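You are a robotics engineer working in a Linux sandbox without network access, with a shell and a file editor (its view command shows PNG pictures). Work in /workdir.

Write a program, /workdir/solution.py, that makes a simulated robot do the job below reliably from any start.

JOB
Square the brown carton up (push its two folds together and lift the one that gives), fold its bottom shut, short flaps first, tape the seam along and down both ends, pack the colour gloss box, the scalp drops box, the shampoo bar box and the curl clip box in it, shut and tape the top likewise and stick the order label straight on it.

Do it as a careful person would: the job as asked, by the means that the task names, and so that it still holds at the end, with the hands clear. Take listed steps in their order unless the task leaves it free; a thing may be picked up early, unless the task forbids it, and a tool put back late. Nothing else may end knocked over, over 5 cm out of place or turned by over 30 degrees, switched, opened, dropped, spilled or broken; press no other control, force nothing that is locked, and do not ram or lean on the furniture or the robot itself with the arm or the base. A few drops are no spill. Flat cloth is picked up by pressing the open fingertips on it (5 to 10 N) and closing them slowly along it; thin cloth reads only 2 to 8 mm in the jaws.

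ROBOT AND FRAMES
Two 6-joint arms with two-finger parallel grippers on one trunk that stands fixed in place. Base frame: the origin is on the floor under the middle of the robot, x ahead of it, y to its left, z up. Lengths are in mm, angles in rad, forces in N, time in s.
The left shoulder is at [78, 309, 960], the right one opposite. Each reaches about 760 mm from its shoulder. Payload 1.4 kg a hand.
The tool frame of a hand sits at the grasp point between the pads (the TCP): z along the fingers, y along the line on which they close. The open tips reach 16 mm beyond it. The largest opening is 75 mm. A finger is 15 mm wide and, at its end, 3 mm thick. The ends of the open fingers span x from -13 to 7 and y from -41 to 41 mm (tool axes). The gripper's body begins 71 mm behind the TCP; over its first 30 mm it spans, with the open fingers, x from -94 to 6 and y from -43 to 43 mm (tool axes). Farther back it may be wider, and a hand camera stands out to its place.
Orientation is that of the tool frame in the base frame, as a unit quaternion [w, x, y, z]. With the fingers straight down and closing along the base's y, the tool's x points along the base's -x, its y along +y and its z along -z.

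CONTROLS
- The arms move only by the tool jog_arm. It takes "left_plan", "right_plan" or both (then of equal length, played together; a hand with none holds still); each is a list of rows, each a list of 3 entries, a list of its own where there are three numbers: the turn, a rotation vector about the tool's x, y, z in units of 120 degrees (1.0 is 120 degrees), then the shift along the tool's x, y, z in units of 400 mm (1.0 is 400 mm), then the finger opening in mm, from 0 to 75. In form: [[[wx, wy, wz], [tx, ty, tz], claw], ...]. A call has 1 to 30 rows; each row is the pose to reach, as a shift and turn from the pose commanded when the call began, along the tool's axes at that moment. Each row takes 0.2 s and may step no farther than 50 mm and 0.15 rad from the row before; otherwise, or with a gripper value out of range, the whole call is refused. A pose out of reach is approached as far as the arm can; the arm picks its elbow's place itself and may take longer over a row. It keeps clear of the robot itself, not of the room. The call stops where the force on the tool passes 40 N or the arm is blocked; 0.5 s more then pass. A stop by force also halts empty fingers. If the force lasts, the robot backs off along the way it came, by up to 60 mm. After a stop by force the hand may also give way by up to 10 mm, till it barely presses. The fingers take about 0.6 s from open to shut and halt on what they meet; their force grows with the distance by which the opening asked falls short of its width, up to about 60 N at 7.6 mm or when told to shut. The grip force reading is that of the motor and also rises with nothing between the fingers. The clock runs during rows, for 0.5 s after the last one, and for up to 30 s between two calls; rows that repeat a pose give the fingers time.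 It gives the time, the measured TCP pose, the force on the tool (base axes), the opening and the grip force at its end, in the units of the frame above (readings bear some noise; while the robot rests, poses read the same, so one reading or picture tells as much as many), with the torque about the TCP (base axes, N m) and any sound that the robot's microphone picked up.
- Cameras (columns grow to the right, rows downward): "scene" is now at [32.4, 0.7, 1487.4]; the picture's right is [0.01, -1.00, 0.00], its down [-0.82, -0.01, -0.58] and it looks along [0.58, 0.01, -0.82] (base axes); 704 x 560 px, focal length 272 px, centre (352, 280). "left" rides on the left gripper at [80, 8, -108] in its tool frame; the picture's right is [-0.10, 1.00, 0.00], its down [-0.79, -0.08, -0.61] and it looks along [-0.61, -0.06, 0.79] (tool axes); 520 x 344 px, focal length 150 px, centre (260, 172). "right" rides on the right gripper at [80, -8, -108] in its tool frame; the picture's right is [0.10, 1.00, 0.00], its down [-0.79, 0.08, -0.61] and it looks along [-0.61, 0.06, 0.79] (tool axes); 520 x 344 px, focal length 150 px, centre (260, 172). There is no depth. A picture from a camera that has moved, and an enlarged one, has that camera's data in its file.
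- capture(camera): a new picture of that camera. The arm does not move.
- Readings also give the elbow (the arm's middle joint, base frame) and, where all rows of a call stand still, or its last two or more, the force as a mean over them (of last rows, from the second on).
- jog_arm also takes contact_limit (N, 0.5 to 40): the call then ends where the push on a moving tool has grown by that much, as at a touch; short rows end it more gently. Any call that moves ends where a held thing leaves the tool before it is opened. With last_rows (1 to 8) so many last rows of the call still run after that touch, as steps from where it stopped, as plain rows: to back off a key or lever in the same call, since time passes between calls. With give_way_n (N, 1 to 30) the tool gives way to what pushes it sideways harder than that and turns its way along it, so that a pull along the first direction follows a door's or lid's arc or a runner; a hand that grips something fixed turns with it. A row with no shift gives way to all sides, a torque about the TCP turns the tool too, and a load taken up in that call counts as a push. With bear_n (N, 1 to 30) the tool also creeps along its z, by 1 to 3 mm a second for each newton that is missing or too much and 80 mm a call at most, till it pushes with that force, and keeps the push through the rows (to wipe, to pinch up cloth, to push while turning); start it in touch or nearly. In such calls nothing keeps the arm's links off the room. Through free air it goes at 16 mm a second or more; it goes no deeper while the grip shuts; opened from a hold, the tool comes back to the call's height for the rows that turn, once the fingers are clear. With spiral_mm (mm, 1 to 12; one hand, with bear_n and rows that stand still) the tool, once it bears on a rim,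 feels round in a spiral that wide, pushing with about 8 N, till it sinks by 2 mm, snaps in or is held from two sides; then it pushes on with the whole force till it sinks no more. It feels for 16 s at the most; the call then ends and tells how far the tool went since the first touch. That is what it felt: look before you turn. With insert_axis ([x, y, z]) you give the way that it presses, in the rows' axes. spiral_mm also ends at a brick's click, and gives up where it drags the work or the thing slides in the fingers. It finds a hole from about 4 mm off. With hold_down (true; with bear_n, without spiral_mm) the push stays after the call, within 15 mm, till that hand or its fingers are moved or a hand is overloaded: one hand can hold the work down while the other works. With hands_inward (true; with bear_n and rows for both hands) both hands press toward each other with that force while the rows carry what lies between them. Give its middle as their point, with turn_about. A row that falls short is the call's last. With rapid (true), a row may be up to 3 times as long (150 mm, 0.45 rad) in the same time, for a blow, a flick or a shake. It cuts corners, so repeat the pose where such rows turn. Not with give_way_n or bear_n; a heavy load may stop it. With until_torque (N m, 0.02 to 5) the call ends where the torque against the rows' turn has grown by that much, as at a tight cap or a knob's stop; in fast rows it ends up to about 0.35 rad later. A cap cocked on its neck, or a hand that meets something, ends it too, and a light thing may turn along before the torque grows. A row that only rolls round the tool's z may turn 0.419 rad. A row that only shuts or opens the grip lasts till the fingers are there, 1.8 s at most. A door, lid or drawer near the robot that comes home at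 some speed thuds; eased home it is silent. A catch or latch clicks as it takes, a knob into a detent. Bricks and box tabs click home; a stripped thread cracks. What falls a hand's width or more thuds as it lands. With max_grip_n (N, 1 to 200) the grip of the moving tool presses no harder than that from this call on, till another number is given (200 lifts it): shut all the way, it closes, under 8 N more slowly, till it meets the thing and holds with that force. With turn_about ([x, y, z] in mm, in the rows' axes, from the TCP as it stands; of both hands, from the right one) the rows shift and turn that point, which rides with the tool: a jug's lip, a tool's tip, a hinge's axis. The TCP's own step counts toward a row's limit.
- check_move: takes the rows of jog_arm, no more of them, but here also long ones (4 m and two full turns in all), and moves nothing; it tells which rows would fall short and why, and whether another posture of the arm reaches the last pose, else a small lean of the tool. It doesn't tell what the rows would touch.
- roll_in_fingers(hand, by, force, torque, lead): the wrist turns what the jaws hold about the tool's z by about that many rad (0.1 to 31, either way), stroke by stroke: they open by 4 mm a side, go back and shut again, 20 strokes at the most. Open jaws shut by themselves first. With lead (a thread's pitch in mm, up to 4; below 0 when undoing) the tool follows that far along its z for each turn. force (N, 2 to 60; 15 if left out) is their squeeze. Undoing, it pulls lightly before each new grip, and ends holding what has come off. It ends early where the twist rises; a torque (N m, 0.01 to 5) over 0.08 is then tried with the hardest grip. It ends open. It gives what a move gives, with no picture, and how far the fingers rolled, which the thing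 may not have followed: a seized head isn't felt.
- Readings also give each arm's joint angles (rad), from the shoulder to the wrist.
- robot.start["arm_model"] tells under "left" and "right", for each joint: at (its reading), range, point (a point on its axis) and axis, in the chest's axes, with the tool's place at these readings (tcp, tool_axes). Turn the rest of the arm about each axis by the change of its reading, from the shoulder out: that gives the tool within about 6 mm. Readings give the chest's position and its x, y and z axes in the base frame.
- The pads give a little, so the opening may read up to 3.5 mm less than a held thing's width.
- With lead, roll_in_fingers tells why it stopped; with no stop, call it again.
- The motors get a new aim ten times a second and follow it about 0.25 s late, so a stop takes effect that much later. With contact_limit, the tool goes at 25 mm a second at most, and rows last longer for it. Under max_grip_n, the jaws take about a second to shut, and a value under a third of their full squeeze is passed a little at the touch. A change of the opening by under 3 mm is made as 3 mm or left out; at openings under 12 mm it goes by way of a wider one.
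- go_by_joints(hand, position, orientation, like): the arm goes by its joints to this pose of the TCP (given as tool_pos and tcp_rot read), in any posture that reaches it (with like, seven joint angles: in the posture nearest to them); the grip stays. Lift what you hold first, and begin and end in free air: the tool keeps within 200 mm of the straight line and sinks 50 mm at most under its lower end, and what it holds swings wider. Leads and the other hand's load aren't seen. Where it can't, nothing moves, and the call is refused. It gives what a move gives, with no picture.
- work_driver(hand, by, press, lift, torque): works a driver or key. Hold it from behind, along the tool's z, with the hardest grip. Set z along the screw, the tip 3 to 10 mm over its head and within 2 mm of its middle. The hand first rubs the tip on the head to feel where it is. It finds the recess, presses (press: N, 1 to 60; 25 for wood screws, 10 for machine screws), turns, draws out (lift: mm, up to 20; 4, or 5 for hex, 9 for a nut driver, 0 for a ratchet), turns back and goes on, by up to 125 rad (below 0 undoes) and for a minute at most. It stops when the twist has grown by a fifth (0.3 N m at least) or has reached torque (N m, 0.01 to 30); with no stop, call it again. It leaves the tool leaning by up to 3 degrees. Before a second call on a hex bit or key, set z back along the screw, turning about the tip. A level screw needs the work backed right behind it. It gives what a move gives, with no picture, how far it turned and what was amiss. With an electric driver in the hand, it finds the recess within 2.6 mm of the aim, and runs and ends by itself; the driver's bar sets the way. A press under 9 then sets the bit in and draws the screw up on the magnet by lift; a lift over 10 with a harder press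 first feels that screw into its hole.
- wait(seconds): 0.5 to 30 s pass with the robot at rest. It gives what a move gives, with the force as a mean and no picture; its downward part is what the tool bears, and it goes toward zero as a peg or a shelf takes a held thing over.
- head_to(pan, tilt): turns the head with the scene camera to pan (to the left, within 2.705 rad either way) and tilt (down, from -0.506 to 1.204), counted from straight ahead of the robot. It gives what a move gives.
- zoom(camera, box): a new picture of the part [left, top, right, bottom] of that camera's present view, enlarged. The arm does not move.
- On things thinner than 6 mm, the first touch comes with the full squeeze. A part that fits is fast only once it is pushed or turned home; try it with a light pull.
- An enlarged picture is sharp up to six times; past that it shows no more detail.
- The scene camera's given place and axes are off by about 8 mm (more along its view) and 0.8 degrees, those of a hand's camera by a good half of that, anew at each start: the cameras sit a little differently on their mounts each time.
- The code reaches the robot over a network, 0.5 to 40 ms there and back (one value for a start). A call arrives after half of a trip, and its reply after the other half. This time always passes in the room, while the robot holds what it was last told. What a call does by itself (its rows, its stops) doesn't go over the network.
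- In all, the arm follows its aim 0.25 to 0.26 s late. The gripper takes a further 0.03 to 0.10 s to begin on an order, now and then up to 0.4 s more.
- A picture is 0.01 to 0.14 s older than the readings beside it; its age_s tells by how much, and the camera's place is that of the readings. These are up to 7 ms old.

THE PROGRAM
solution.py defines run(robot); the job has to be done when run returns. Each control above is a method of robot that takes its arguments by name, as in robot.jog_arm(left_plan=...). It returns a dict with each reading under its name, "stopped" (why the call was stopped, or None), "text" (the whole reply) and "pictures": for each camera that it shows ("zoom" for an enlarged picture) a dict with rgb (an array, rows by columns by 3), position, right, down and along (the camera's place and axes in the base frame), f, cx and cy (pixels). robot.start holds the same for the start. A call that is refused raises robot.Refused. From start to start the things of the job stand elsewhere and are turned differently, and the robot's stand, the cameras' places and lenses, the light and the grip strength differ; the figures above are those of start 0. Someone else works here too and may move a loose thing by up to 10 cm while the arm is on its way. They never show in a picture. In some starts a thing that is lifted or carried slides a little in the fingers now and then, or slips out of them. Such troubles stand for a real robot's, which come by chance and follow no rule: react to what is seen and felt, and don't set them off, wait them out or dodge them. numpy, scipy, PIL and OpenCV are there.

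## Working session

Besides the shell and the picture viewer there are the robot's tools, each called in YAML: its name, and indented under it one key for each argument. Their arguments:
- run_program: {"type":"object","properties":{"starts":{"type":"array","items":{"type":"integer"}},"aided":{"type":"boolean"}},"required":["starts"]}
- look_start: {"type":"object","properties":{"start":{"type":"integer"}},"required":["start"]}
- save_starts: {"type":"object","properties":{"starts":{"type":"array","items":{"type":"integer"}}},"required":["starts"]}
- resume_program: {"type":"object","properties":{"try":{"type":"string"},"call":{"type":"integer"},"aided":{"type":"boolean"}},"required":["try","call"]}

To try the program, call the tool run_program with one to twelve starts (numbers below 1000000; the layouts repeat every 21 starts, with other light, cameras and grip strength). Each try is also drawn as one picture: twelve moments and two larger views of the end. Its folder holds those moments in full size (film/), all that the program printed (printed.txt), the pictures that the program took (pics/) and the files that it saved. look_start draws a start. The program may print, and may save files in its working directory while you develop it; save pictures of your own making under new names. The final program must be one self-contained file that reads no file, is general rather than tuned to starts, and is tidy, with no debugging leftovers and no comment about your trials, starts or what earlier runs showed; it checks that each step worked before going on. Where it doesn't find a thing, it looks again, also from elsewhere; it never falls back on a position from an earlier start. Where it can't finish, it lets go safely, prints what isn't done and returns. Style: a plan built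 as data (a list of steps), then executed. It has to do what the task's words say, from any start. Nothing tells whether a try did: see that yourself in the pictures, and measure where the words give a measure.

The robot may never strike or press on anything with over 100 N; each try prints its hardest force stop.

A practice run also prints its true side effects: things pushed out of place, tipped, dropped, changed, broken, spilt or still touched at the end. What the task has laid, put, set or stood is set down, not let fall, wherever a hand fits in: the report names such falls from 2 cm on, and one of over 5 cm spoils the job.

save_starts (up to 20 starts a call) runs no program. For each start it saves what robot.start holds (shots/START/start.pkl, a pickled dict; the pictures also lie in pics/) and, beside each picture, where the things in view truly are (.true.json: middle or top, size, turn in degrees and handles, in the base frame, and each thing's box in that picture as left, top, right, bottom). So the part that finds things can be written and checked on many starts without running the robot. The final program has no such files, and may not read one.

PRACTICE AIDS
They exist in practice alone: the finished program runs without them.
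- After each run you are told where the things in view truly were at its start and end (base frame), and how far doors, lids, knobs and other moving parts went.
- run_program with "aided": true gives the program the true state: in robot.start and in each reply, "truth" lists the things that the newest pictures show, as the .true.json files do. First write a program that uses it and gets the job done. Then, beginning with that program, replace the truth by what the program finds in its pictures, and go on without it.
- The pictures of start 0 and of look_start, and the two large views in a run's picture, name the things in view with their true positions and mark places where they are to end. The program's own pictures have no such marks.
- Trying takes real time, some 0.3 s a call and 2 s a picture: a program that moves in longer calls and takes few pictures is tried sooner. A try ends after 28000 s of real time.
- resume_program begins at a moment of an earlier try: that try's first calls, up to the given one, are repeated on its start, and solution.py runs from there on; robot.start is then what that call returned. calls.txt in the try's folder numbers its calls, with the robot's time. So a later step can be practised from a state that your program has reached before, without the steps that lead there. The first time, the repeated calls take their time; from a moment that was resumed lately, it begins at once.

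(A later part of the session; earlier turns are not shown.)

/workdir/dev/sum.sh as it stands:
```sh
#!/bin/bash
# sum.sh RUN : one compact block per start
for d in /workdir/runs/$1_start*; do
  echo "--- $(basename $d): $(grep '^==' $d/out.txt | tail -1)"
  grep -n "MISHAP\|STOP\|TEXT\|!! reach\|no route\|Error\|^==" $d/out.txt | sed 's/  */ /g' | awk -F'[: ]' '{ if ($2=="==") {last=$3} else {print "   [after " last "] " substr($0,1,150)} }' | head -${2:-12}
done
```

```bash
cd /workdir; dev/sum.sh 100 | grep -v '!! reach\|no route' | cut -c1-220
```

```text
--- 100_start57: == tshort done #941 t=1697.5 cpu=16.1
   [after survey] 35:MISHAP room the curl clip box is not in the fingers # 144
   [after long] 239: STOP 531 stopped in row 2 (right hand): the force on the tool passed its limit at 40 N (the readings are from after the stop); the commanded pose
   [after long] 240:MISHAP tape1 a hand has run into something or lost its hold # 531
   [after tshort] 500:MISHAP tlong the carton is not as it should be # 1010
   [after tshort] 501: TEXT 1014 heard: thud, thud
   [after tshort] 502: TEXT 1015 heard: thud, thud
   [after tshort] 505:MISHAP tlong the carton is not as it should be # 1036
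   [after tshort] 508:MISHAP tlong no way to turn the carton # 1062
   [after tshort] 512:MISHAP tlong no way to turn the carton # 1083
--- 100_start58: 
   [after ] 28:MISHAP survey the curl clip box is not to be seen # 99
   [after ] 47:MISHAP survey the leaflet is not to be seen # 208
   [after ] 66:MISHAP survey the leaflet is not to be seen # 316
   [after ] 85:MISHAP survey the leaflet is not to be seen # 424
--- 100_start59: == gunback done #1339 t=2670.6 cpu=0.7
   [after square] 100:MISHAP stand the flap is not in the fingers # 280
--- 100_start60: == gunback done #1261 t=2434.0 cpu=0.8
   [after upright] 304:MISHAP colour the fingers do not get round the colour gloss box # 645
--- 100_start61: == gunback done #1357 t=2624.6 cpu=0.7
   [after tlong] 533: STOP 1022 stopped in row 7 (right hand): the held thing left the tool; the commanded pose is now the measured one
   [after tlong] 534:MISHAP tape3 a hand has run into something or lost its hold # 1022
   [after tape3] 597:MISHAP tape4 the fingers do not get round the tape gun # 1168
--- 100_start62: == gunback done #1286 t=2485.4 cpu=0.7
--- 100_start63: == gunback done #1370 t=2707.6 cpu=0.7
   [after survey] 21:MISHAP room the shampoo bar box is no longer where it was # 111
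   [after short] 165:MISHAP long the carton has moved # 368
--- 100_start64: == tshort done #882 t=1664.0 cpu=17.6
   [after long] 195: STOP 390 stopped in row 2 (right hand): the force on the tool passed its limit at 40 N (the readings are from after the stop); the commanded pose
   [after long] 196:MISHAP tape1 a hand has run into something or lost its hold # 390
   [after tshort] 574:MISHAP tlong the carton has moved # 1033
   [after tshort] 705: STOP 1197 stopped in row 2 (left hand): the force on the tool passed its limit at 69 N (the readings are from after the stop); the commanded pose
   [after tshort] 706:MISHAP tlong a hand has run into something or lost its hold # 1197
   [after tshort] 838:MISHAP tlong the carton has moved # 1373
   [after tshort] 863:MISHAP tlong the carton has moved # 1408
--- 100_start65: == gunback done #1253 t=2450.1 cpu=0.7
--- 100_start66: == gunback done #1650 t=3121.4 cpu=1.6
   [after colour] 352:MISHAP scalp the scalp drops box does not get down to its place # 760
   [after shampoo] 415:MISHAP curl the curl clip box does not get down to its place # 892
   [after tshort] 578:MISHAP tlong no way to fold the flaps # 1117
   [after tshort] 676:MISHAP tlong no way to fold the flaps # 1225
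   [after lay] 967: STOP 1549 stopped in row 24 (right hand): the force on the tool passed its limit at 40 N (the readings are from after the stop); the commanded po
   [after lay] 968:MISHAP press a hand has run into something or lost its hold # 1549
   [after press] 988:MISHAP gunback the fingers do not get round the tape gun # 1601
   [after press] 1001: STOP 1638 stopped in row 2 (right hand): the force on the tool passed its limit at 40 N (the readings are from after the stop); the commanded po
   [after press] 1002:MISHAP gunback a hand has run into something or lost its hold # 1638
--- 100_start67: == gunback done #1388 t=2728.4 cpu=0.7
   [after tape1] 293: STOP 618 stopped in row 2 (right hand): the force on the tool passed its limit at 40 N (the readings are from after the stop); the commanded pose
   [after tape1] 294:MISHAP tape2 a hand has run into something or lost its hold # 618
   [after upright] 363: STOP 749 stopped in row 6 (left hand): the held thing left the tool; the commanded pose is now the measured one
   [after upright] 364:MISHAP colour a hand has run into something or lost its hold # 749
   [after scalp] 409: STOP 848 stopped in row 7 (left hand): the held thing left the tool; the commanded pose is now the measured one
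   [after scalp] 410:MISHAP shampoo a hand has run into something or lost its hold # 848
   [after shampoo] 435:MISHAP curl the curl clip box is no longer where it was # 913
--- 100_start68: == gunback done #1516 t=2922.5 cpu=0.6
   [after survey] 51: STOP 172 stopped in row 6 (left hand): the held thing left the tool; the commanded pose is now the measured one
   [after survey] 52:MISHAP room a hand has run into something or lost its hold # 172
   [after shampoo] 443:MISHAP curl the curl clip box does not get down to its place # 929
   [after tlong] 635: STOP 1202 stopped in row 7 (right hand): the held thing left the tool; the commanded pose is now the measured one
   [after tlong] 636:MISHAP tape3 a hand has run into something or lost its hold # 1202
```

```bash
cd /workdir; cat src/20_arms.py
```

```text
# ---------------------------------------------------------------- the arms

SIDE = {"left": 1, "right": -1}
OTHER = {"left": "right", "right": "left"}
DOWN = np.diag([-1.0, 1.0, -1.0])
LOW = vec(-2.583, -1.536, 0.30, -1.536, 0.035, -2.059)
HIGH = vec(3.019, 2.059, 3.054, 1.536, 3.107, 2.059)
STIFFNESS = vec(80, 80, 80, 10, 10, 10)
FRICTION = np.radians([0.42, 1.3, 1.3, 1.4, 1.0, 0.7])
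SAG = np.radians([0.04, 0.06, 0.06, 0.5, 0.9, 0.9])
UPPER_ARM, FOREARM, FOREARM_RISE = 264.0, np.hypot(245, 60), np.arctan2(60, 245)
STRETCH = 515.0
TIP = 16.0
OPEN = 75.0


def shoulder_of(hand):
    return vec(60, 300 * SIDE[hand], 960)


def inverse(hand, p, R):
    """Joint angles for a tool pose, or for the nearest one to which the arm stretches."""
    s = SIDE[hand]
    z = R[:, 2]
    w = p - 166.3 * z - 44 * R[:, 0] - shoulder_of(hand)
    yaw = np.arctan2(w[1], w[0])
    out, across = vec(np.cos(yaw), np.sin(yaw), 0), vec(-np.sin(yaw), np.cos(yaw), 0)
    pitch = np.arctan2(-z[2], z @ out)
    r, h = np.hypot(w[0], w[1]) - 20 - 74 * np.cos(pitch), w[2] + 74 * np.sin(pitch)
    r, h = vec(r, h) * min(1, STRETCH / np.hypot(r, h))
    span = np.hypot(r, h)
    shoulder = np.arctan2(r, h) - np.arccos(np.clip((UPPER_ARM**2 + span**2 - FOREARM**2) / (2 * UPPER_ARM * span), -1, 1))
    fore = FOREARM_RISE - np.arctan2(h - UPPER_ARM * np.cos(shoulder), r - UPPER_ARM * np.sin(shoulder))
    elbow = fore - shoulder + np.pi / 2
    x0 = -np.sin(pitch) * out - np.cos(pitch) * EZ
    roll = np.arctan2(-R[:, 1] @ x0, R[:, 0] @ x0)
    return vec(-s * yaw, shoulder, elbow, pitch - fore, np.pi / 2 + s * np.arcsin(np.clip(z @ across, -1, 1)), -s * roll)


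def turn_about(axis, angle):
    R, i, j = np.eye(3), (axis + 1) % 3, (axis + 2) % 3
    R[i, i] = R[j, j] = np.cos(angle)
    R[j, i] = np.sin(angle)
    R[i, j] = -R[j, i]
    return R


def chain(hand, q):
    """Tool position and axes, and a point on and the direction of each joint's axis."""
    s = SIDE[hand]
    R0 = turn_about(2, -s * q[0])
    R1 = R0 @ turn_about(1, q[1])
    R2 = R1 @ turn_about(1, q[2] - np.pi / 2)
    R3 = R2 @ turn_about(1, q[3])
    R4 = R3 @ turn_about(2, s * (q[4] - np.pi / 2))
    R5 = R4 @ turn_about(0, -s * q[5])
    base = shoulder_of(hand)
    shoulder = base + 20 * R0[:, 0]
    elbow = shoulder + UPPER_ARM * R1[:, 2]
    wrist = elbow + R2 @ vec(245, 0, 60)
    hub = wrist + 74 * R3[:, 0]
    tcp = hub + R5 @ vec(166.3, 0, -44)
    axes = np.array([-s * EZ, R0[:, 1], R0[:, 1], R0[:, 1], s * R3[:, 2], -s * R4[:, 0]])
    return tcp, np.column_stack([-R5[:, 2], R5[:, 1], R5[:, 0]]), np.array([base, shoulder, elbow, wrist, hub, hub]), axes


def jacobian(hand, q):
    tcp, _, points, axes = chain(hand, q)
    return np.vstack([np.cross(axes, tcp - points).T / 1000, axes.T])


def droop(hand, q):
    """How far the gears, behind the readings, give way to the arm's own weight."""
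    tcp, R, points, axes = chain(hand, q)
    centres = [*(points[1:4] + points[2:5]) / 2, tcp + R @ vec(-40, 0, -110)]
    torque = np.zeros(6)
    for centre, weight, joints in zip(centres, (12.8, 9.8, 4.4, 7.4), (2, 3, 4, 6)):
        torque[:joints] += (axes * np.cross((centre - points) / 1000, -weight * EZ)).sum(1)[:joints]
    return SAG * torque


@dataclass
class Way:
    """A waypoint: TCP position, tool axes, opening, and the force and torque to exert there. None keeps the last."""
    p: np.ndarray = None
    R: np.ndarray = None
    grip: float = None
    force: np.ndarray = None
    torque: np.ndarray = None

    def after(self, last):
        return replace(last, **{k: v for k, v in vars(self).items() if v is not None})

    def toward(self, other, f):
        R = self.R @ Rotation.from_rotvec(rotvec(self.R.T @ other.R) * f).as_matrix()
        return Way(self.p + f * (other.p - self.p), R, other.grip,
                   self.force + f * (other.force - self.force), self.torque + f * (other.torque - self.torque))

    def moved(self, shift, force=None):
        return replace(self, p=self.p + shift, force=self.force if force is None else force)

    @property
    def tip(self):
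        return self.p + TIP * self.R[:, 2]


def tip_at(point, R, grip=0.0, force=ZERO):
    return Way(point - TIP * R[:, 2], R, grip, force, np.cross(TIP * R[:, 2], force) / 1000)


def touching(point, way, R, push=0.0):
    """The shut fingertips' foremost corner on a face, pushing this way into it; a push under 0 is a gap of so many mm."""
    corner = vec(-2.5, 0, 0) + vec(6.5, 3, 0) * np.clip(5 * way @ R, -1, 1)
    return tip_at(point - R @ corner - max(-push, 0) * way, R, force=max(push, 0) * way)


@dataclass
class Load:
    """What a hand holds, in tool axes: its weight, its centre of mass and spheres that wrap it."""
    weight: float = 0.0
    centre: np.ndarray = field(default_factory=lambda: ZERO)
    spheres: np.ndarray = field(default_factory=lambda: np.empty((0, 4)))


@lru_cache(maxsize=None)
def hand_spheres(hand, grip):
    """Spheres that wrap the fingers (from the tips on), the gripper and its camera, in tool axes."""
    finger = [(-3, 2, 11, 6), (-3, 3, 0, 8), (-5, 5, -15, 10), (-6, 7, -34, 12), (-24, 7, -38, 11), (-8, 11, -56, 15), (-34, 11, -58, 15), (-60, 9, -63, 12)]
    fingers = [(x, s * (grip / 2 + y), z, r) for x, y, z, r in finger for s in (1, -1)]
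    body = [(x, y, -88, 22) for x in (-76, -44, -12) for y in (-26, 0, 26)]
    camera = [(80, 8 * SIDE[hand], -108, 20), (52, 4 * SIDE[hand], -112, 14), (22, 0, -112, 16)]
    return np.array(fingers + body + camera, float)


class Arm:
    """One arm's true state, and what its soft joints must be told to get where they should be.

    Apart from what they sag, its true joint angles lie by zero off their readings, and the whole arm by shift off its drawing.
    """

    def __init__(self, hand, reading):
        self.hand, self.zero, self.shift = hand, np.zeros(6), ZERO
        self.sense = np.zeros(6, int)
        self.load = Load()
        self.goal = Way(None, DOWN, OPEN, ZERO, ZERO)
        self.read(reading)
        self.command = self.reading.copy()
        self.relax()

    def relax(self):
        """Aim at where the tool is, with no push, and forget what was learnt about friction."""
        self.goal = Way(self.p, self.R, self.goal.grip, ZERO, ZERO)
        self.band = np.array([-FRICTION, FRICTION])

    def read(self, reading):
        self.reading = np.delete(reading[self.hand + "_joint angles"], 2)
        self.width = reading[self.hand + "_width"]
        q = self.reading + self.zero
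        self.q = q + droop(self.hand, q) - SAG * self.effort(self.goal, q)
        self.p, self.R = self.pose(self.q)

    def pose(self, q):
        p, R = chain(self.hand, q)[:2]
        return p + self.shift, R

    def solve(self, way):
        return inverse(self.hand, way.p - self.shift, way.R)

    def margin(self, way):
        """How far the joint nearest to a limit is from it at this waypoint; 50 mm short of full stretch count as a radian."""
        q = self.solve(way)
        span = (UPPER_ARM + FOREARM) * np.cos((q[2] - FOREARM_RISE) / 2)
        return float(min((q - self.zero - LOW).min(), (HIGH + self.zero - q).min(), (STRETCH - 0.5 - span) / 50))

    @property
    def tip(self):
        return self.p + TIP * self.R[:, 2]

    @property
    def tool(self):
        return Solid(self.p, self.R, ZERO)

    def spheres(self, q, grip, loaded=True):
        tcp, R, (_, shoulder, elbow, wrist, hub, _), axes = chain(self.hand, q)
        local = np.vstack([hand_spheres(self.hand, round(grip)), (self.load if loaded else Load()).spheres])
        motors = [(*(hub + 41 * R[:, 2]), 36), (*hub, 40)] + [(*(wrist + f * (hub - wrist) + 65 * SIDE[self.hand] * axes[4]), 45) for f in (1.15, 0.55)]
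        forearm = [(*(wrist + f * (elbow - wrist)), r) for f, r in ((0, 54), (0.25, 46), (0.5, 48), (0.75, 58), (1, 58))]
        upper_arm = [(*(elbow + f * (shoulder - elbow)), 55) for f in (0.25, 0.5)]
        return np.vstack([np.column_stack([tcp + local[:, :3] @ R.T, local[:, 3]]), motors, forearm, upper_arm]) + np.r_[self.shift, 0]

    def spheres_at(self, way):
        return self.spheres(self.solve(way), way.grip)

    def claims(self, way):
        """Its spheres at this waypoint as it truly stands, but for the fingertips, and as it is told to stand."""
        q = self.solve(way)
        return self.spheres(q, way.grip)[6:], self.spheres(q + self.lead(way, q), way.grip, loaded=False) - np.r_[self.shift, 0]

    def effort(self, way, q):
        """The joints' torques that bear the load and exert the force wanted."""
        up = self.load.weight * EZ
        return jacobian(self.hand, q).T @ np.r_[way.force + up, way.torque + np.cross(way.R @ self.load.centre / 1000, up)]

    def lead(self, way, q):
        """By how much a command must differ from the true joint angles, were there no friction."""
        return self.effort(way, q) * (1 / STIFFNESS + SAG) - droop(self.hand, q) - self.zero

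    def commands(self, ways):
        """Joint commands that lead the waypoints by what friction and force take."""
        at, out = self.q.copy(), []
        for way in ways:
            q = self.solve(way)
            moves = np.abs(q - at) > 0.0015
            self.sense = np.where(moves, np.sign(q - at), self.sense).astype(int)
            at = np.where(moves, q, at)
            friction = np.where(self.sense > 0, self.band[1], np.where(self.sense < 0, self.band[0], 0))
            out.append(np.clip(at + friction + self.lead(way, q), LOW + 0.015, HIGH - 0.015))
        return out

    def learn(self, before):
        """After a move through free air: take the lag of each joint that slid as its friction."""
        lag = self.command - self.q - self.lead(self.goal, self.q)
        short = (self.solve(self.goal) - self.q) * self.sense > 0
        for j, sense in enumerate(self.sense):
            if sense and (short[j] or abs(self.q[j] - before[j]) > 0.003):
                self.band[int(sense > 0), j] = sense * np.clip(sense * lag[j], 0, 2.2 * FRICTION[j])

    def miss(self):
        return norm(self.p - self.goal.p), np.degrees(norm(rotvec(self.R.T @ self.goal.R)))


def apart(a, b):
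    """The gap between two sets of spheres."""
    return float((np.linalg.norm(a[:, None, :3] - b[None, :, :3], axis=2) - a[:, None, 3] - b[None, :, 3]).min())


def leeway(one, other):
    """The gap between two arms' claims. The robot refuses commands that would bring the links of one, its last spheres, near the other."""
    return min(apart(one[0], other[0]), apart(one[1][-11:], other[1]), apart(one[1], other[1][-11:]))


class Router:
    """Finds a way through free air for one arm, in joint space."""
    STRIDE = 0.06
    ROOM = vec(0.15, 0.15, 0.45, 0.12, 0.25, 0.12)

    def __init__(self, arm, goal, solids, other=None):
        self.arm, self.solids, self.other = arm, solids, other
        self.clear = 28.0
        self.grips = {arm.goal.grip, goal.grip}
        self.start, self.end = arm.solve(arm.goal), arm.solve(goal)
        self.ends = [(s[:, :3], self.gaps(s)) for s in map(self.spheres, (self.start, self.end))]

    def spheres(self, q):
        return np.vstack([self.arm.spheres(q, grip) for grip in self.grips])

    def gaps(self, spheres):
        gap = gaps(spheres, self.solids)
        if self.other is not None:
            between = np.linalg.norm(spheres[:, None, :3] - self.other[None, :, :3], axis=2) - self.other[None, :, 3]
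            gap = np.minimum(gap, between.min(1) - spheres[:, 3] - 15)
        return gap

    def free(self, q):
        """Clear of everything; near either end of the way, by as little as the end itself is."""
        spheres = self.spheres(q)
        need = np.min([gap - 4 + 0.15 * np.linalg.norm(spheres[:, :3] - at, axis=1) for at, gap in self.ends], 0)
        return bool((self.gaps(spheres) >= np.minimum(need, self.clear)).all())

    def within(self, q):
        """Well off the joints' limits and off full stretch."""
        return np.clip(q, LOW + self.arm.zero + self.ROOM, HIGH + self.arm.zero - self.ROOM * vec(1, 1, 0.3, 1, 1, 1))

    def line(self, a, b):
        n = int(np.abs(b - a).max() / self.STRIDE) + 1
        return [a + (b - a) * k / n for k in range(1, n + 1)]

    def open(self, *nodes):
        return all(self.free(q) for a, b in zip(nodes, nodes[1:]) for q in self.line(a, b))

    def retreats(self, q):
        """Postures that lie a clear stretch up or back from this one."""
        p, R = self.arm.pose(q)
        shifts = [d * r for r in (50, 110, 180) for d in (EZ, -R[:, 2], unit(EZ - R[:, 2]))]
        postures = (self.within(self.arm.solve(Way(p + shift, R))) for shift in shifts)
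        return [q] + [r for r in postures if self.open(q, r)]

    def nodes(self):
        if self.open(self.start, self.end):
            return [self.start, self.end]
        firsts, lasts = self.retreats(self.start), self.retreats(self.end)

        def length(vias):
            return np.abs(np.diff([self.start, *vias, self.end], axis=0)).max(1).sum()

        for vias in sorted(product(firsts, lasts), key=length)[:40]:
            if self.open(*vias):
                return [self.start, *vias, self.end]
        rng = np.random.default_rng(0)
        for spread in np.linspace(0.2, 1.0, 250):
            a, b = firsts[rng.integers(len(firsts))], lasts[rng.integers(len(lasts))]
            via = self.within(a + rng.random() * (b - a) + spread * rng.normal(size=6) * vec(0.7, 0.6, 0.6, 0.8, 0.6, 0.4))
            if self.free(via) and self.open(a, via, b):
                return [self.start, a, via, b, self.end]
        return None

    def path(self):
        nodes = self.nodes()
        if nodes is None:
            self.clear = 10.0
            nodes = self.nodes()
        return nodes and [q for a, b in zip(nodes, nodes[1:]) if norm(b - a) > 1e-6 for q in self.line(a, b)] + [self.end]


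class Body:
    """Moves the two arms."""

    def __init__(self, robot):
        self.robot = robot
        self.last = robot.start
        self.arms = {hand: Arm(hand, self.last) for hand in SIDE}
        self.left, self.right = self.arms["left"], self.arms["right"]

    def take(self, reply):
        self.last = reply
        for arm in self.arms.values():
            arm.read(reply)
        return reply

    def spheres(self):
        return np.vstack([arm.spheres(arm.q, arm.width, loaded=False) for arm in self.arms.values()])

    def wait(self, seconds):
        self.take(self.robot.wait(seconds=seconds))

    def play(self, rows, **options):
        """Send joint commands with openings, cut up to suit the limits of a row and of a call."""
        def told(h, q):
            return chain(h, q)[:2]

        poses = {h: [told(h, self.arms[h].command) + (None, self.arms[h].command)] for h in rows}
        for row in zip(*rows.values()):
            parts = 1
            for h, (q, _) in zip(rows, row):
                (p, R), (p0, R0) = told(h, q), poses[h][-1][:2]
                parts = max(parts, int(norm(p - p0) / 46) + 1, int(norm(rotvec(R0.T @ R)) / 0.14) + 1)
            for h, (q, grip) in zip(rows, row):
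                poses[h] += [told(h, part) + (grip, part) for part in np.linspace(poses[h][-1][3], q, parts + 1)[1:]]
        done, total = 0, len(poses[next(iter(rows))]) - 1
        while done < total:
            end = done + 1
            while end < min(done + 30, total) and all(np.trace(ps[done][1].T @ ps[end + 1][1]) > -0.5 for ps in poses.values()):
                end += 1
            plans = {}
            for h, ps in poses.items():
                p0, R0 = ps[done][:2]
                plans[h + "_plan"] = [[(rotvec(R0.T @ R) / np.radians(120)).tolist(), (R0.T @ (p - p0) / 400).tolist(), float(grip)]
                                      for p, R, grip, _ in ps[done + 1:end + 1]]
            reply = self.take(self.robot.jog_arm(**plans, **options))
            cut_short = reply["stopped"] or "out of reach" in reply["text"]
            for h, ps in poses.items():
                self.arms[h].command = self.arms[h].reading.copy() if cut_short else ps[end][3]
            if cut_short:
                raise Failed("a hand has run into something or lost its hold") if reply["stopped"] else Crowded("the arms are in each other's way")
            done = end

    def move(self, left=None, right=None, step=35, turn=7, hold=0, exact=0, **options):
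        """Straight from waypoint to waypoint, by at most step and turn a row; with exact, set right at the end so many times."""
        paths = {}
        for h, ways in (("left", left), ("right", right)):
            if ways is not None:
                paths[h] = [self.arms[h].goal]
                for way in ways if isinstance(ways, list) else [ways]:
                    paths[h].append(way.after(paths[h][-1]))
        fine = {h: [] for h in paths}
        for i in range(1, max(map(len, paths.values()))):
            legs = {h: (path[min(i - 1, len(path) - 1)], path[min(i, len(path) - 1)]) for h, path in paths.items()}
            n = max(int(max(norm(b.p - a.p) / step, np.degrees(norm(rotvec(a.R.T @ b.R))) / turn, norm(b.force - a.force) / 3) - 1e-6) + 1
                    for a, b in legs.values())
            for h, (a, b) in legs.items():
                fine[h] += [a.toward(b, k / n) for k in range(1, n + 1)]
        for _ in range(exact + 1):
            before, rows = {h: self.arms[h].q.copy() for h in fine}, {}
            for h, ways in fine.items():
                ways = ways + ways[-1:] * max(hold, 2 if exact else 0)
                rows[h] = list(zip(self.arms[h].commands(ways), (way.grip for way in ways)))
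                self.arms[h].goal = ways[-1]
            self.play(rows, **options)
            for h in fine:
                if exact and self.arms[h].miss()[0] < 20 and self.arms[h].margin(self.arms[h].goal) > 0.02:
                    self.arms[h].learn(before[h])
            if all(off < 1.5 and turned < 0.7 for off, turned in (self.arms[h].miss() for h in fine)):
                break
            fine = {h: ways[-1:] for h, ways in fine.items()}

    def back_off(self, hand, solids):
        """Up and away from the work, whichever way that the robot allows keeps the hand clearest of it and of the other arm."""
        arm, other = self.arms[hand], self.arms[OTHER[hand]]
        beside, told = other.claims(other.goal), chain(hand, arm.command)[1]

        def room(shift):
            ways = [arm.goal.moved(f * shift) for f in (0.15, 0.3, 0.5, 0.75, 1)]
            return sum(np.minimum(gaps(arm.spheres_at(way), solids), 10).sum() + min(leeway(arm.claims(way), beside), 45)
                       + 200 * min(arm.margin(way) - 0.05, 0) for way in ways) + shift[2] / 10

        if gaps(arm.spheres_at(arm.goal), solids).min() < 20 or leeway(arm.claims(arm.goal), beside) < 40:
            shifts = [70 * way for way in map(unit, grid((-2, 3, 1), (-2, 3, 1), (1, 4, 2))) if way @ arm.R[:, 2] < 0.25]
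            for shift in sorted(shifts, key=room, reverse=True):
                if "would meet" not in self.robot.check_move(**{hand + "_plan": [[[0, 0, 0], (shift @ told / 400).tolist(), arm.goal.grip]]})["text"]:
                    return self.move(**{hand: arm.goal.moved(shift)}, step=12)

    def follow(self, paths, goals, exact):
        """Along paths in joint space, all ending together."""
        n = max(len(path) for path in paths.values()) * 2 // 3 + 1
        ways = {}
        for h, path in paths.items():
            ways[h] = [Way(*self.arms[h].pose(path[int(np.ceil(len(path) * k / n)) - 1]), goals[h].grip if 3 * k > n else None, ZERO, ZERO)
                       for k in range(1, n)] + [goals[h]]
        self.move(**ways, step=46, turn=8)
        for h in paths:
            self.remind(h)
        if any(self.arms[h].miss()[0] > 45 for h in paths):
            raise Failed("an arm was held up on its way")
        if exact:
            self.move(**{h: Way() for h in paths}, exact=exact)

    def remind(self, hand):
        """Give the arm its command as a whole, since rows only tell it how far to go on."""
        q = self.arms[hand].command
        p, R = chain(hand, q)[:2]
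        with suppress(self.robot.Refused):
            self.take(self.robot.go_by_joints(hand=hand, position=p.tolist(), like=np.insert(q, 2, 0).tolist(),
                                              orientation=np.roll(Rotation.from_matrix(R).as_quat(), 1).tolist()))

    def halt(self, hand):
        """Stay where the hand is, and stop pushing."""
        arm = self.arms[hand]
        arm.command = arm.reading.copy()
        self.remind(hand)
        arm.relax()

    def routes(self, solids, goals):
        """The legs that take the hands to their goals, each a path for one hand or, where they stay well apart, for both."""
        if len(goals) == 2:
            paths = {h: Router(self.arms[h], goals[h], solids).path() for h in goals}
            if all(paths.values()) and all(apart(*(self.arms[h].spheres(path[int(f * (len(path) - 1))], goals[h].grip) for h, path in paths.items())) > 70
                                           for f in np.linspace(0, 1, 25)):
                return [paths]
        for order in (list(goals), list(goals)[::-1])[:len(goals)]:
            there, legs = {h: arm.spheres_at(arm.goal) for h, arm in self.arms.items()}, []
            for h in order:
                legs.append({h: Router(self.arms[h], goals[h], solids, there[OTHER[h]]).path()})
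                there[h] = self.arms[h].spheres_at(goals[h])
            if all(path for leg in legs for path in leg.values()):
                return legs
        raise Crowded("no free way for the arm")

    def travel(self, solids, exact=0, **goals):
        """Through free air, round the solids and round each other; hands that are hemmed in back off first."""
        goals = {h: way.after(replace(self.arms[h].goal, force=ZERO, torque=ZERO)) for h, way in goals.items()}
        for last_try in (False, False, True):
            try:
                for paths in self.routes(solids, goals):
                    self.follow(paths, goals, exact)
                return
            except Crowded:
                if last_try:
                    raise
            for hand in goals:
                self.halt(hand)
            for hand in goals:
                with suppress(Crowded):
                    self.back_off(hand, solids)

    def eases(self, hand, stations, snug=False):
        """How comfortably the arm takes these waypoints, each among its solids: 1 with room to spare, 0 at a limit or in touch.

        The fingertips may touch, and the rest of the fingers needs less room than the hand; in a snug place, hardly any.
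        """
        arm = self.arms[hand]
        for way, _ in stations:
            yield arm.margin(way) / 0.3
        for way, solids in stations:
            gap = gaps(arm.spheres(arm.solve(way), way.grip, loaded=False), solids)
            yield min(gap[6:16].min() / 12 + 0.8 * snug, gap[16:].min() / 25)
```

```bash
cd /workdir; cat src/64_carry.py src/76_pack.py
```

```text
# ---------------------------------------------------------------- taking, carrying and dragging

PACKING_REACH = 515.0


@dataclass(eq=False)
class Hold:
    """The tool's place and axes in a thing's own axes, the thing's width there, and by how much the jaws open wider."""
    p: np.ndarray
    R: np.ndarray
    width: float
    spare: float

    def on(self, thing, share=1.0):
        return Way(thing.at(*self.p), thing.axes @ self.R, min(self.width + share * self.spare, OPEN), ZERO, ZERO)


def on_handle(lean, side, back=0):
    return Hold(HANDLE - back * EX, frame(sin(lean) * EX - cos(lean) * EZ, y=side * EY), 22, 44)


def on_box(size, shift, lean, side):
    R = frame(rot(EX, lean) @ -EZ, y=side * EX)
    return Hold(vec(0, shift * size[1], size[2] / 2 - 15) - TIP * R[:, 2], R, size[0], 24)


def holds_of(name, size):
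    """The ways to take a thing from above, each with its cost."""
    if name == GUN:
        holds = [(abs(lean) / 400 + back / 100, on_handle(lean, side, back)) for lean, side, back in product(range(-20, 41, 10), (1, -1), (0, 15, 30))]
        spheres = hand_spheres("right", 66)
        return [(cost, hold) for cost, hold in holds if gaps(np.column_stack([hold.p + spheres[:, :3] @ hold.R.T, spheres[:, 3]]), KINDS[GUN].bulk[1:]).min() > 12]
    return [(abs(shift) / 3 + abs(lean) / 600, on_box(size, shift, lean, side))
            for shift, lean, side in product((0, -0.15, 0.15, -0.3, 0.3), (0, -10, 10, -20, 20, -32, 32, -45, 45, -56, 56), (1, -1))]


def load_of(name, seat):
    if name == GUN:
        return Load(GUN_WEIGHT, seat.at(*GUN_MASS_CENTRE), np.array([(*seat.at(*sphere[:3]), sphere[3]) for sphere in GUN_SPHERES]))
    if name == LABEL:
        return Load(0.0, seat.centre, np.array([(*seat.at(x, y, -sag), 18) for x, sag in ((0, 10), (42, 28)) for y in (-22, 22)]))
    return Load(0.6, seat.centre, np.array([(*seat.at(0, f * seat.size[1], 0), 0.62 * seat.size[0]) for f in (-0.35, 0, 0.35)]))


def way_down(job, thing):
    """The shifts from its place through which a thing comes down to it; into the carton, well off the flap at the nearer end."""
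    carton = job.carton
    if not carton.holds(thing):
        return [55 * EZ, 6 * EZ]
    rim = carton.centre[2] + HEIGHT / 2 - thing.corners()[:, 2].min()
    inward = 14 * np.sign(carton.along @ (carton.centre - thing.centre)) * carton.along
    return [inward + (rim + above) * EZ for above in (FLAP + 14, FLAP / 2, -12)] + [6 * EZ]


def hold_eases(job, name, thing, hand, hold, share):
    """How easily a hand takes or leaves a thing at this place, with the jaws so far open."""
    way, solids = hold.on(thing, share), job.solids(name)
    yield from job.body.eases(hand, [(way.moved(shift), solids) for shift in (ZERO, *way_down(job, thing)[:-1])], job.carton.holds(thing))
    yield gaps(job.body.arms[hand].spheres_at(way)[:6], job.solids(name, "table")).min() / 4 + 0.6


def best_carry(job, name, thing, goals, hands=tuple(SIDE), enough=np.inf):
    """The hand, the hold and the goal, of these (cost, goal) pairs, with which the thing is most easily carried; and the ease."""
    picks = [(cost, hand, hold, least(hold_eases(job, name, thing, hand, hold, 1))) for hand in hands for cost, hold in holds_of(name, thing.size)]

    def checks(option):
        hand, hold, goal, ease = option
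        yield ease
        yield from hold_eases(job, name, goal, hand, hold, 0.25)

    options = [(cost + more, (hand, hold, goal, ease)) for cost, hand, hold, ease in picks if ease > 0 for more, goal in goals]
    option, ease = best_of(options, checks, enough)
    return option and option[:3], ease


def either_way(box, cost=0.0):
    return [(cost, replace(box, axes=box.axes @ rot(EZ, turn))) for turn in (0, 180)]


def take(job, name, hand, hold):
    body, arm, known = job.body, job.body.arms[hand], job.things[name]
    job.travel(exact=1, **{hand: hold.on(known).moved(55 * EZ)})
    thing = seen_from(job, hand, name, known)
    if thing is None:
        raise Failed(f"the {name} is no longer where it was")
    body.move(**{hand: hold.on(thing).moved(26 * EZ)}, step=15, exact=1)
    body.move(**{hand: hold.on(thing)}, step=10, exact=2, tag='down')
    if arm.miss()[0] > 8:
        raise Failed(f"the fingers do not get round the {name}")
    body.move(**{hand: Way(grip=0.0)}, hold=9, max_grip_n=200 if name == GUN else 14, tag='shut')
    if abs(arm.width - hold.width + 1) > 4:
        raise Failed(f"the {name} is not in the fingers")
    job.held = Held(name, hand, hold, thing, arm.tool.local(thing))
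    arm.load = load_of(name, job.held.seat)
    del job.things[name]
    body.move(**{hand: arm.goal.moved(55 * EZ)}, step=12, hold=1, tag='lift')
    check_held(job)


def check_held(job):
    if job.slipped():
        raise Failed(f"the {job.held.name} has slipped out")


def note_fall(job):
    """What has slipped out lies about under the hand."""
    held, arm = job.held, job.body.arms[job.held.hand]
    job.things[held.name] = kind_for(held.name, held.seat).at(*place_of(arm.tool.bears(held.seat)))
    job.held, arm.load = None, Load()


def reseat(job):
    """See how the thing now sits in the fingers, unless the gripper hides most of it: it may have slid or turned between them."""
    check_held(job)
    held, arm = job.held, job.body.arms[job.held.hand]
    if held.seat.centre[0] < -40:
        return
    kind = kind_for(held.name, held.seat)
    picture = job.eyes.look(held.hand)

    def seat(v):
        return Solid(v[:3], turned(v[3:]), ZERO).bears(held.seat)

    v, score = fit(lambda v: [arm.tool.bears(seat(v)).bears(part) for part in kind.shown], np.zeros(6), (5, 1, 5, 0.01, 0.07, 0.01),
                   [picture], [], kind.tint, (16, 7, 3))
    log('   reseat', v[:3], np.degrees(v[3:]), round(score, 2)); seat_truth(job, seat(v))
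    if score > 0.6:
        held.seat = seat(v)
        arm.load = load_of(held.name, held.seat)


def put(job, goal):
    body, held, shifts = job.body, job.held, way_down(job, goal)
    hand, arm = held.hand, job.body.arms[held.hand]
    job.travel(exact=1, **{hand: held.at(goal).moved(shifts[0])})
    reseat(job)
    way = held.at(goal)
    for shift in shifts:
        body.move(**{hand: way.moved(shift)}, step=10, exact=2, tag='lower')
        check_held(job)
        if arm.miss()[0] > (25 if held.name == GUN else 14):
            raise Failed(f"the {held.name} does not get down to its place")
    arm.load = Load()
    body.move(**{hand: way.moved(ZERO, -(5 if held.name == GUN else 1.5) * EZ)}, step=3, hold=2, tag='set')
    free = replace(way, grip=min(arm.width + (40 if held.name == GUN else 12), OPEN))
    job.held, job.things[held.name] = None, goal
    body.move(**{hand: free}, hold=2, max_grip_n=200)
    body.move(**{hand: free.moved(25 * EZ)}, step=8, exact=1, tag='free')
    body.move(**{hand: [free.moved(shift) for shift in shifts[-2::-1]]}, step=15)


def put_back(job):
    """Set the held thing down where it was taken from, or as near there as there is room."""
    held, solids, others = job.held, job.solids(), job.solids("table")

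    def checks(goal):
        parts = [goal.bears(part) for part in kind_for(held.name, goal).bulk]
        yield min(job.on_table(parts) - job.on_table([held.origin]), job.on_table(parts), 0) / 10 + 1
        yield clearance(parts, others) / 5
        yield from (4 * ease for ease in job.body.eases(held.hand, [(held.at(goal).moved(shift), solids) for shift in way_down(job, goal)], True))

    goals = [(norm(shift) / 400, held.origin.moved(shift)) for shift in grid((-150, 151, 30), (-150, 151, 30), (0, 1, 1))]
    put(job, best_of(goals, checks)[0])


def carry(job, name, hand, hold, goal):
    log('carry', name, hand, hold.p, hold.R[:, 2].round(2).tolist(), place_of(job.things[name]), '->', place_of(goal))
    take(job, name, hand, hold)
    put(job, goal)


def plan_drag(job, name, courses):
    among = job.solids(), job.solids(name)
    return job.aim(lambda h, R: [(touching(courses[h][k], -EZ, R), among[k]) for k in (0, -1)], dict.fromkeys(courses, downward(48)))


def drag(job, name, courses, force):
    """Drag a thing over the table with a fingertip of one or both hands pressed on it, through each hand's points."""
    body, R = job.body, feasible(plan_drag(job, name, courses), f"drag the {name}")

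    def at(k, push):
        return {h: touching(points[k], -EZ, R[h], push) for h, points in courses.items()}

    job.travel(**at(0, -35))
    body.move(**at(0, -8), exact=2)
    body.move(**at(0, force), hold=1, tag='press')
    body.move(**{h: [touching(b, -EZ, R[h], force).moved(ZERO, force * (0.3 * unit(b - a + 1e-6) - EZ)) for a, b in zip(points, points[1:])]
                 for h, points in courses.items()}, step=6, hold=1, tag='slid')
    body.move(**at(-1, 0))
    body.move(**at(-1, -40))


def drag_box(job, name, point, shift):
    points = [point, point + shift]
    hand = max(SIDE, key=lambda h: plan_drag(job, name, {h: points})[1] - max(norm(p - shoulder_of(h)) for p in points) / 300)
    drag(job, name, {hand: points}, 8)


def draw_near(job, name, goals):
    """Drag a box to where a hand can carry it on to one of these goals, or at least toward the robot."""
    box, others = job.things[name], job.solids(name, "table")

    def checks(shift):
        yield job.on_table([box.moved(shift)]) / 15
        yield clearance([box.moved(f * shift) for f in (0.3, 0.6, 1)], others) / 8
        yield max(best_carry(job, name, box.moved(shift), goals, enough=0.6)[1], -shift[0] / 500)

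    shifts = [far * heading(way) for far in (60, 100, 140) for way in range(100, 261, 20)]
    shift = feasible(best_of([(norm(shift) / 600, shift) for shift in shifts], checks, 0.6), f"get at the {name}")
    log('draw near', name, box.centre, shift)
    drag_box(job, name, box.at(0, 0, box.size[2] / 2) - box.size[0] / 5 * unit(shift), shift)
    job.things[name] = box.moved(shift)


def handy_places(job, name, lane):
    """Free places for a box left of this line, each with its cost: the least where the left hand can take it aslant to pack it."""
    (near, _), (_, left) = job.top()
    size, others, goals = job.things[name].size, job.solids(name, "table"), []
    for x, y, turn in grid((near + 40, max(640, near + 300), 20), (lane + 20, min(left - 20, lane + 400), 20), (-20, 21, 20)):
        out = vec(x, y, 0) - level(shoulder_of("left"))
        spot = standing(x, y, TABLE, azimuth(out) - 90 + turn, size)
        if job.on_table([spot]) > 10 and spot.corners()[:, 1].min() > lane and (room := clearance([spot], others)) > 14:
            cost = max(abs(norm(out) - 420) - 70, 0) / 300 + abs(turn) / 200 + np.interp(room, (14, 26, 80), (1.2, 0.04, 0.13)) + (left - y) / 1500
            goals += either_way(spot, cost + 1 - least(hold_eases(job, name, spot, "left", on_box(size, 0.15, 45, -1), 1)))
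    return goals


def plan_aside(job, name):
    return best_carry(job, name, job.things[name], handy_places(job, name, job.lane), enough=0.9)


def set_aside(job, name):
    """One move of a box toward a place left of the carton's work: a carry there, a carry to where the left hand can take it on, or a drag."""
    how, ease = plan_aside(job, name)
    if ease < 0.25:
        halfway = [(cost, goal) for cost, goal in handy_places(job, name, job.lane - 250) if cost < 1.2 and goal.centre[1] < job.lane + 40]
        how, ease = best_carry(job, name, job.things[name], halfway, enough=0.9)
    if ease < 0.25:
        draw_near(job, name, halfway)
    else:
        carry(job, name, *how)
    find(job, name)


def make_room(job):
    """Choose where the carton is to be worked on and where to be packed, and set the boxes that lie in its way aside."""
    fixed, near = job.solids("carton", "table", *BOXES), job.top()[0, 0]
    wanted = vec(420, -150) + max(near - 335, 0) * vec(1, 0.8)

    def checks(xy):
        yield (gaps(np.array([(*xy, z, 0) for z in (760, 820, 900)]), fixed).min() - 140) / 30

    spots = grid((near + 85, wanted[0] + 1, 5), (-250, -50, 10))
    job.work_spot = feasible(best_of([(norm(xy - wanted) / 300, xy) for xy in spots], checks), "stand the carton on the table")
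    ahead = max(near + 65, 380) - shoulder_of("left")[0]
    job.packing_spot = shoulder_of("left")[:2] + vec(ahead, -np.sqrt(PACKING_REACH**2 - ahead**2))
    job.lane = max(job.work_spot[1] + 190, job.packing_spot[1] + 165, job.carton.creases()[0][1] + 100)
    log('spots', job.work_spot, job.packing_spot, 'lane', job.lane)
    for name in BOXES:
        find(job, name)
    for _ in range(12):
        strays = [name for name in BOXES if job.things[name].corners()[:, 1].min() < job.lane - 12]
        if not strays:
            return
        set_aside(job, max(strays, key=lambda name: plan_aside(job, name)[1] - job.things[name].centre[0] / 5000))
    raise Failed("the boxes do not get out of the way")


# ---------------------------------------------------------------- packing

# Two stacks at the right end leave room to bend the left flap well past shut.
# Each box's place along the seam and aside, the height of what it lies on, and how it is tipped to keep the fingers off the wall.
SLOTS = dict(zip(BOXES, ((-42, 26, 0, 5), (-50, -26, 0, 5), (-60, 27, 36, 8), (-60, -30, 36, 8))))


def slot(carton, name, tipped=False):
    along, aside, under, tip = SLOTS[name]
    x, y, _ = on_seam(carton, along, 0, aside)
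    box = standing(x, y, TABLE + 2 * BOARD + 0.75 + under, azimuth(seam_way(carton)) - 90, BOXES[name])
    return replace(box, axes=box.axes @ rot(EY, -np.sign(aside) * tip), centre=box.centre + sin(tip) * 18 * EZ) if tipped else box


def plan_packing(job, name):
    return best_carry(job, name, job.things[name], either_way(slot(job.carton, name, True)))


def pack(job, name):
    bring(job, job.packing_spot, nearest_yaw(measure(job), WORK_YAW))
    find(job, name)
    for _ in range(3):
        if plan_packing(job, name)[1] > 0.25:
            break
        set_aside(job, name)
    how = feasible(plan_packing(job, name), f"pack the {name}")
    carry(job, name, *how)
    box = seen_from(job, how[0], name, slot(job.carton, name))
    del job.things[name]
    job.carton.goods[name] = job.carton.shell.local(box or slot(job.carton, name))
```

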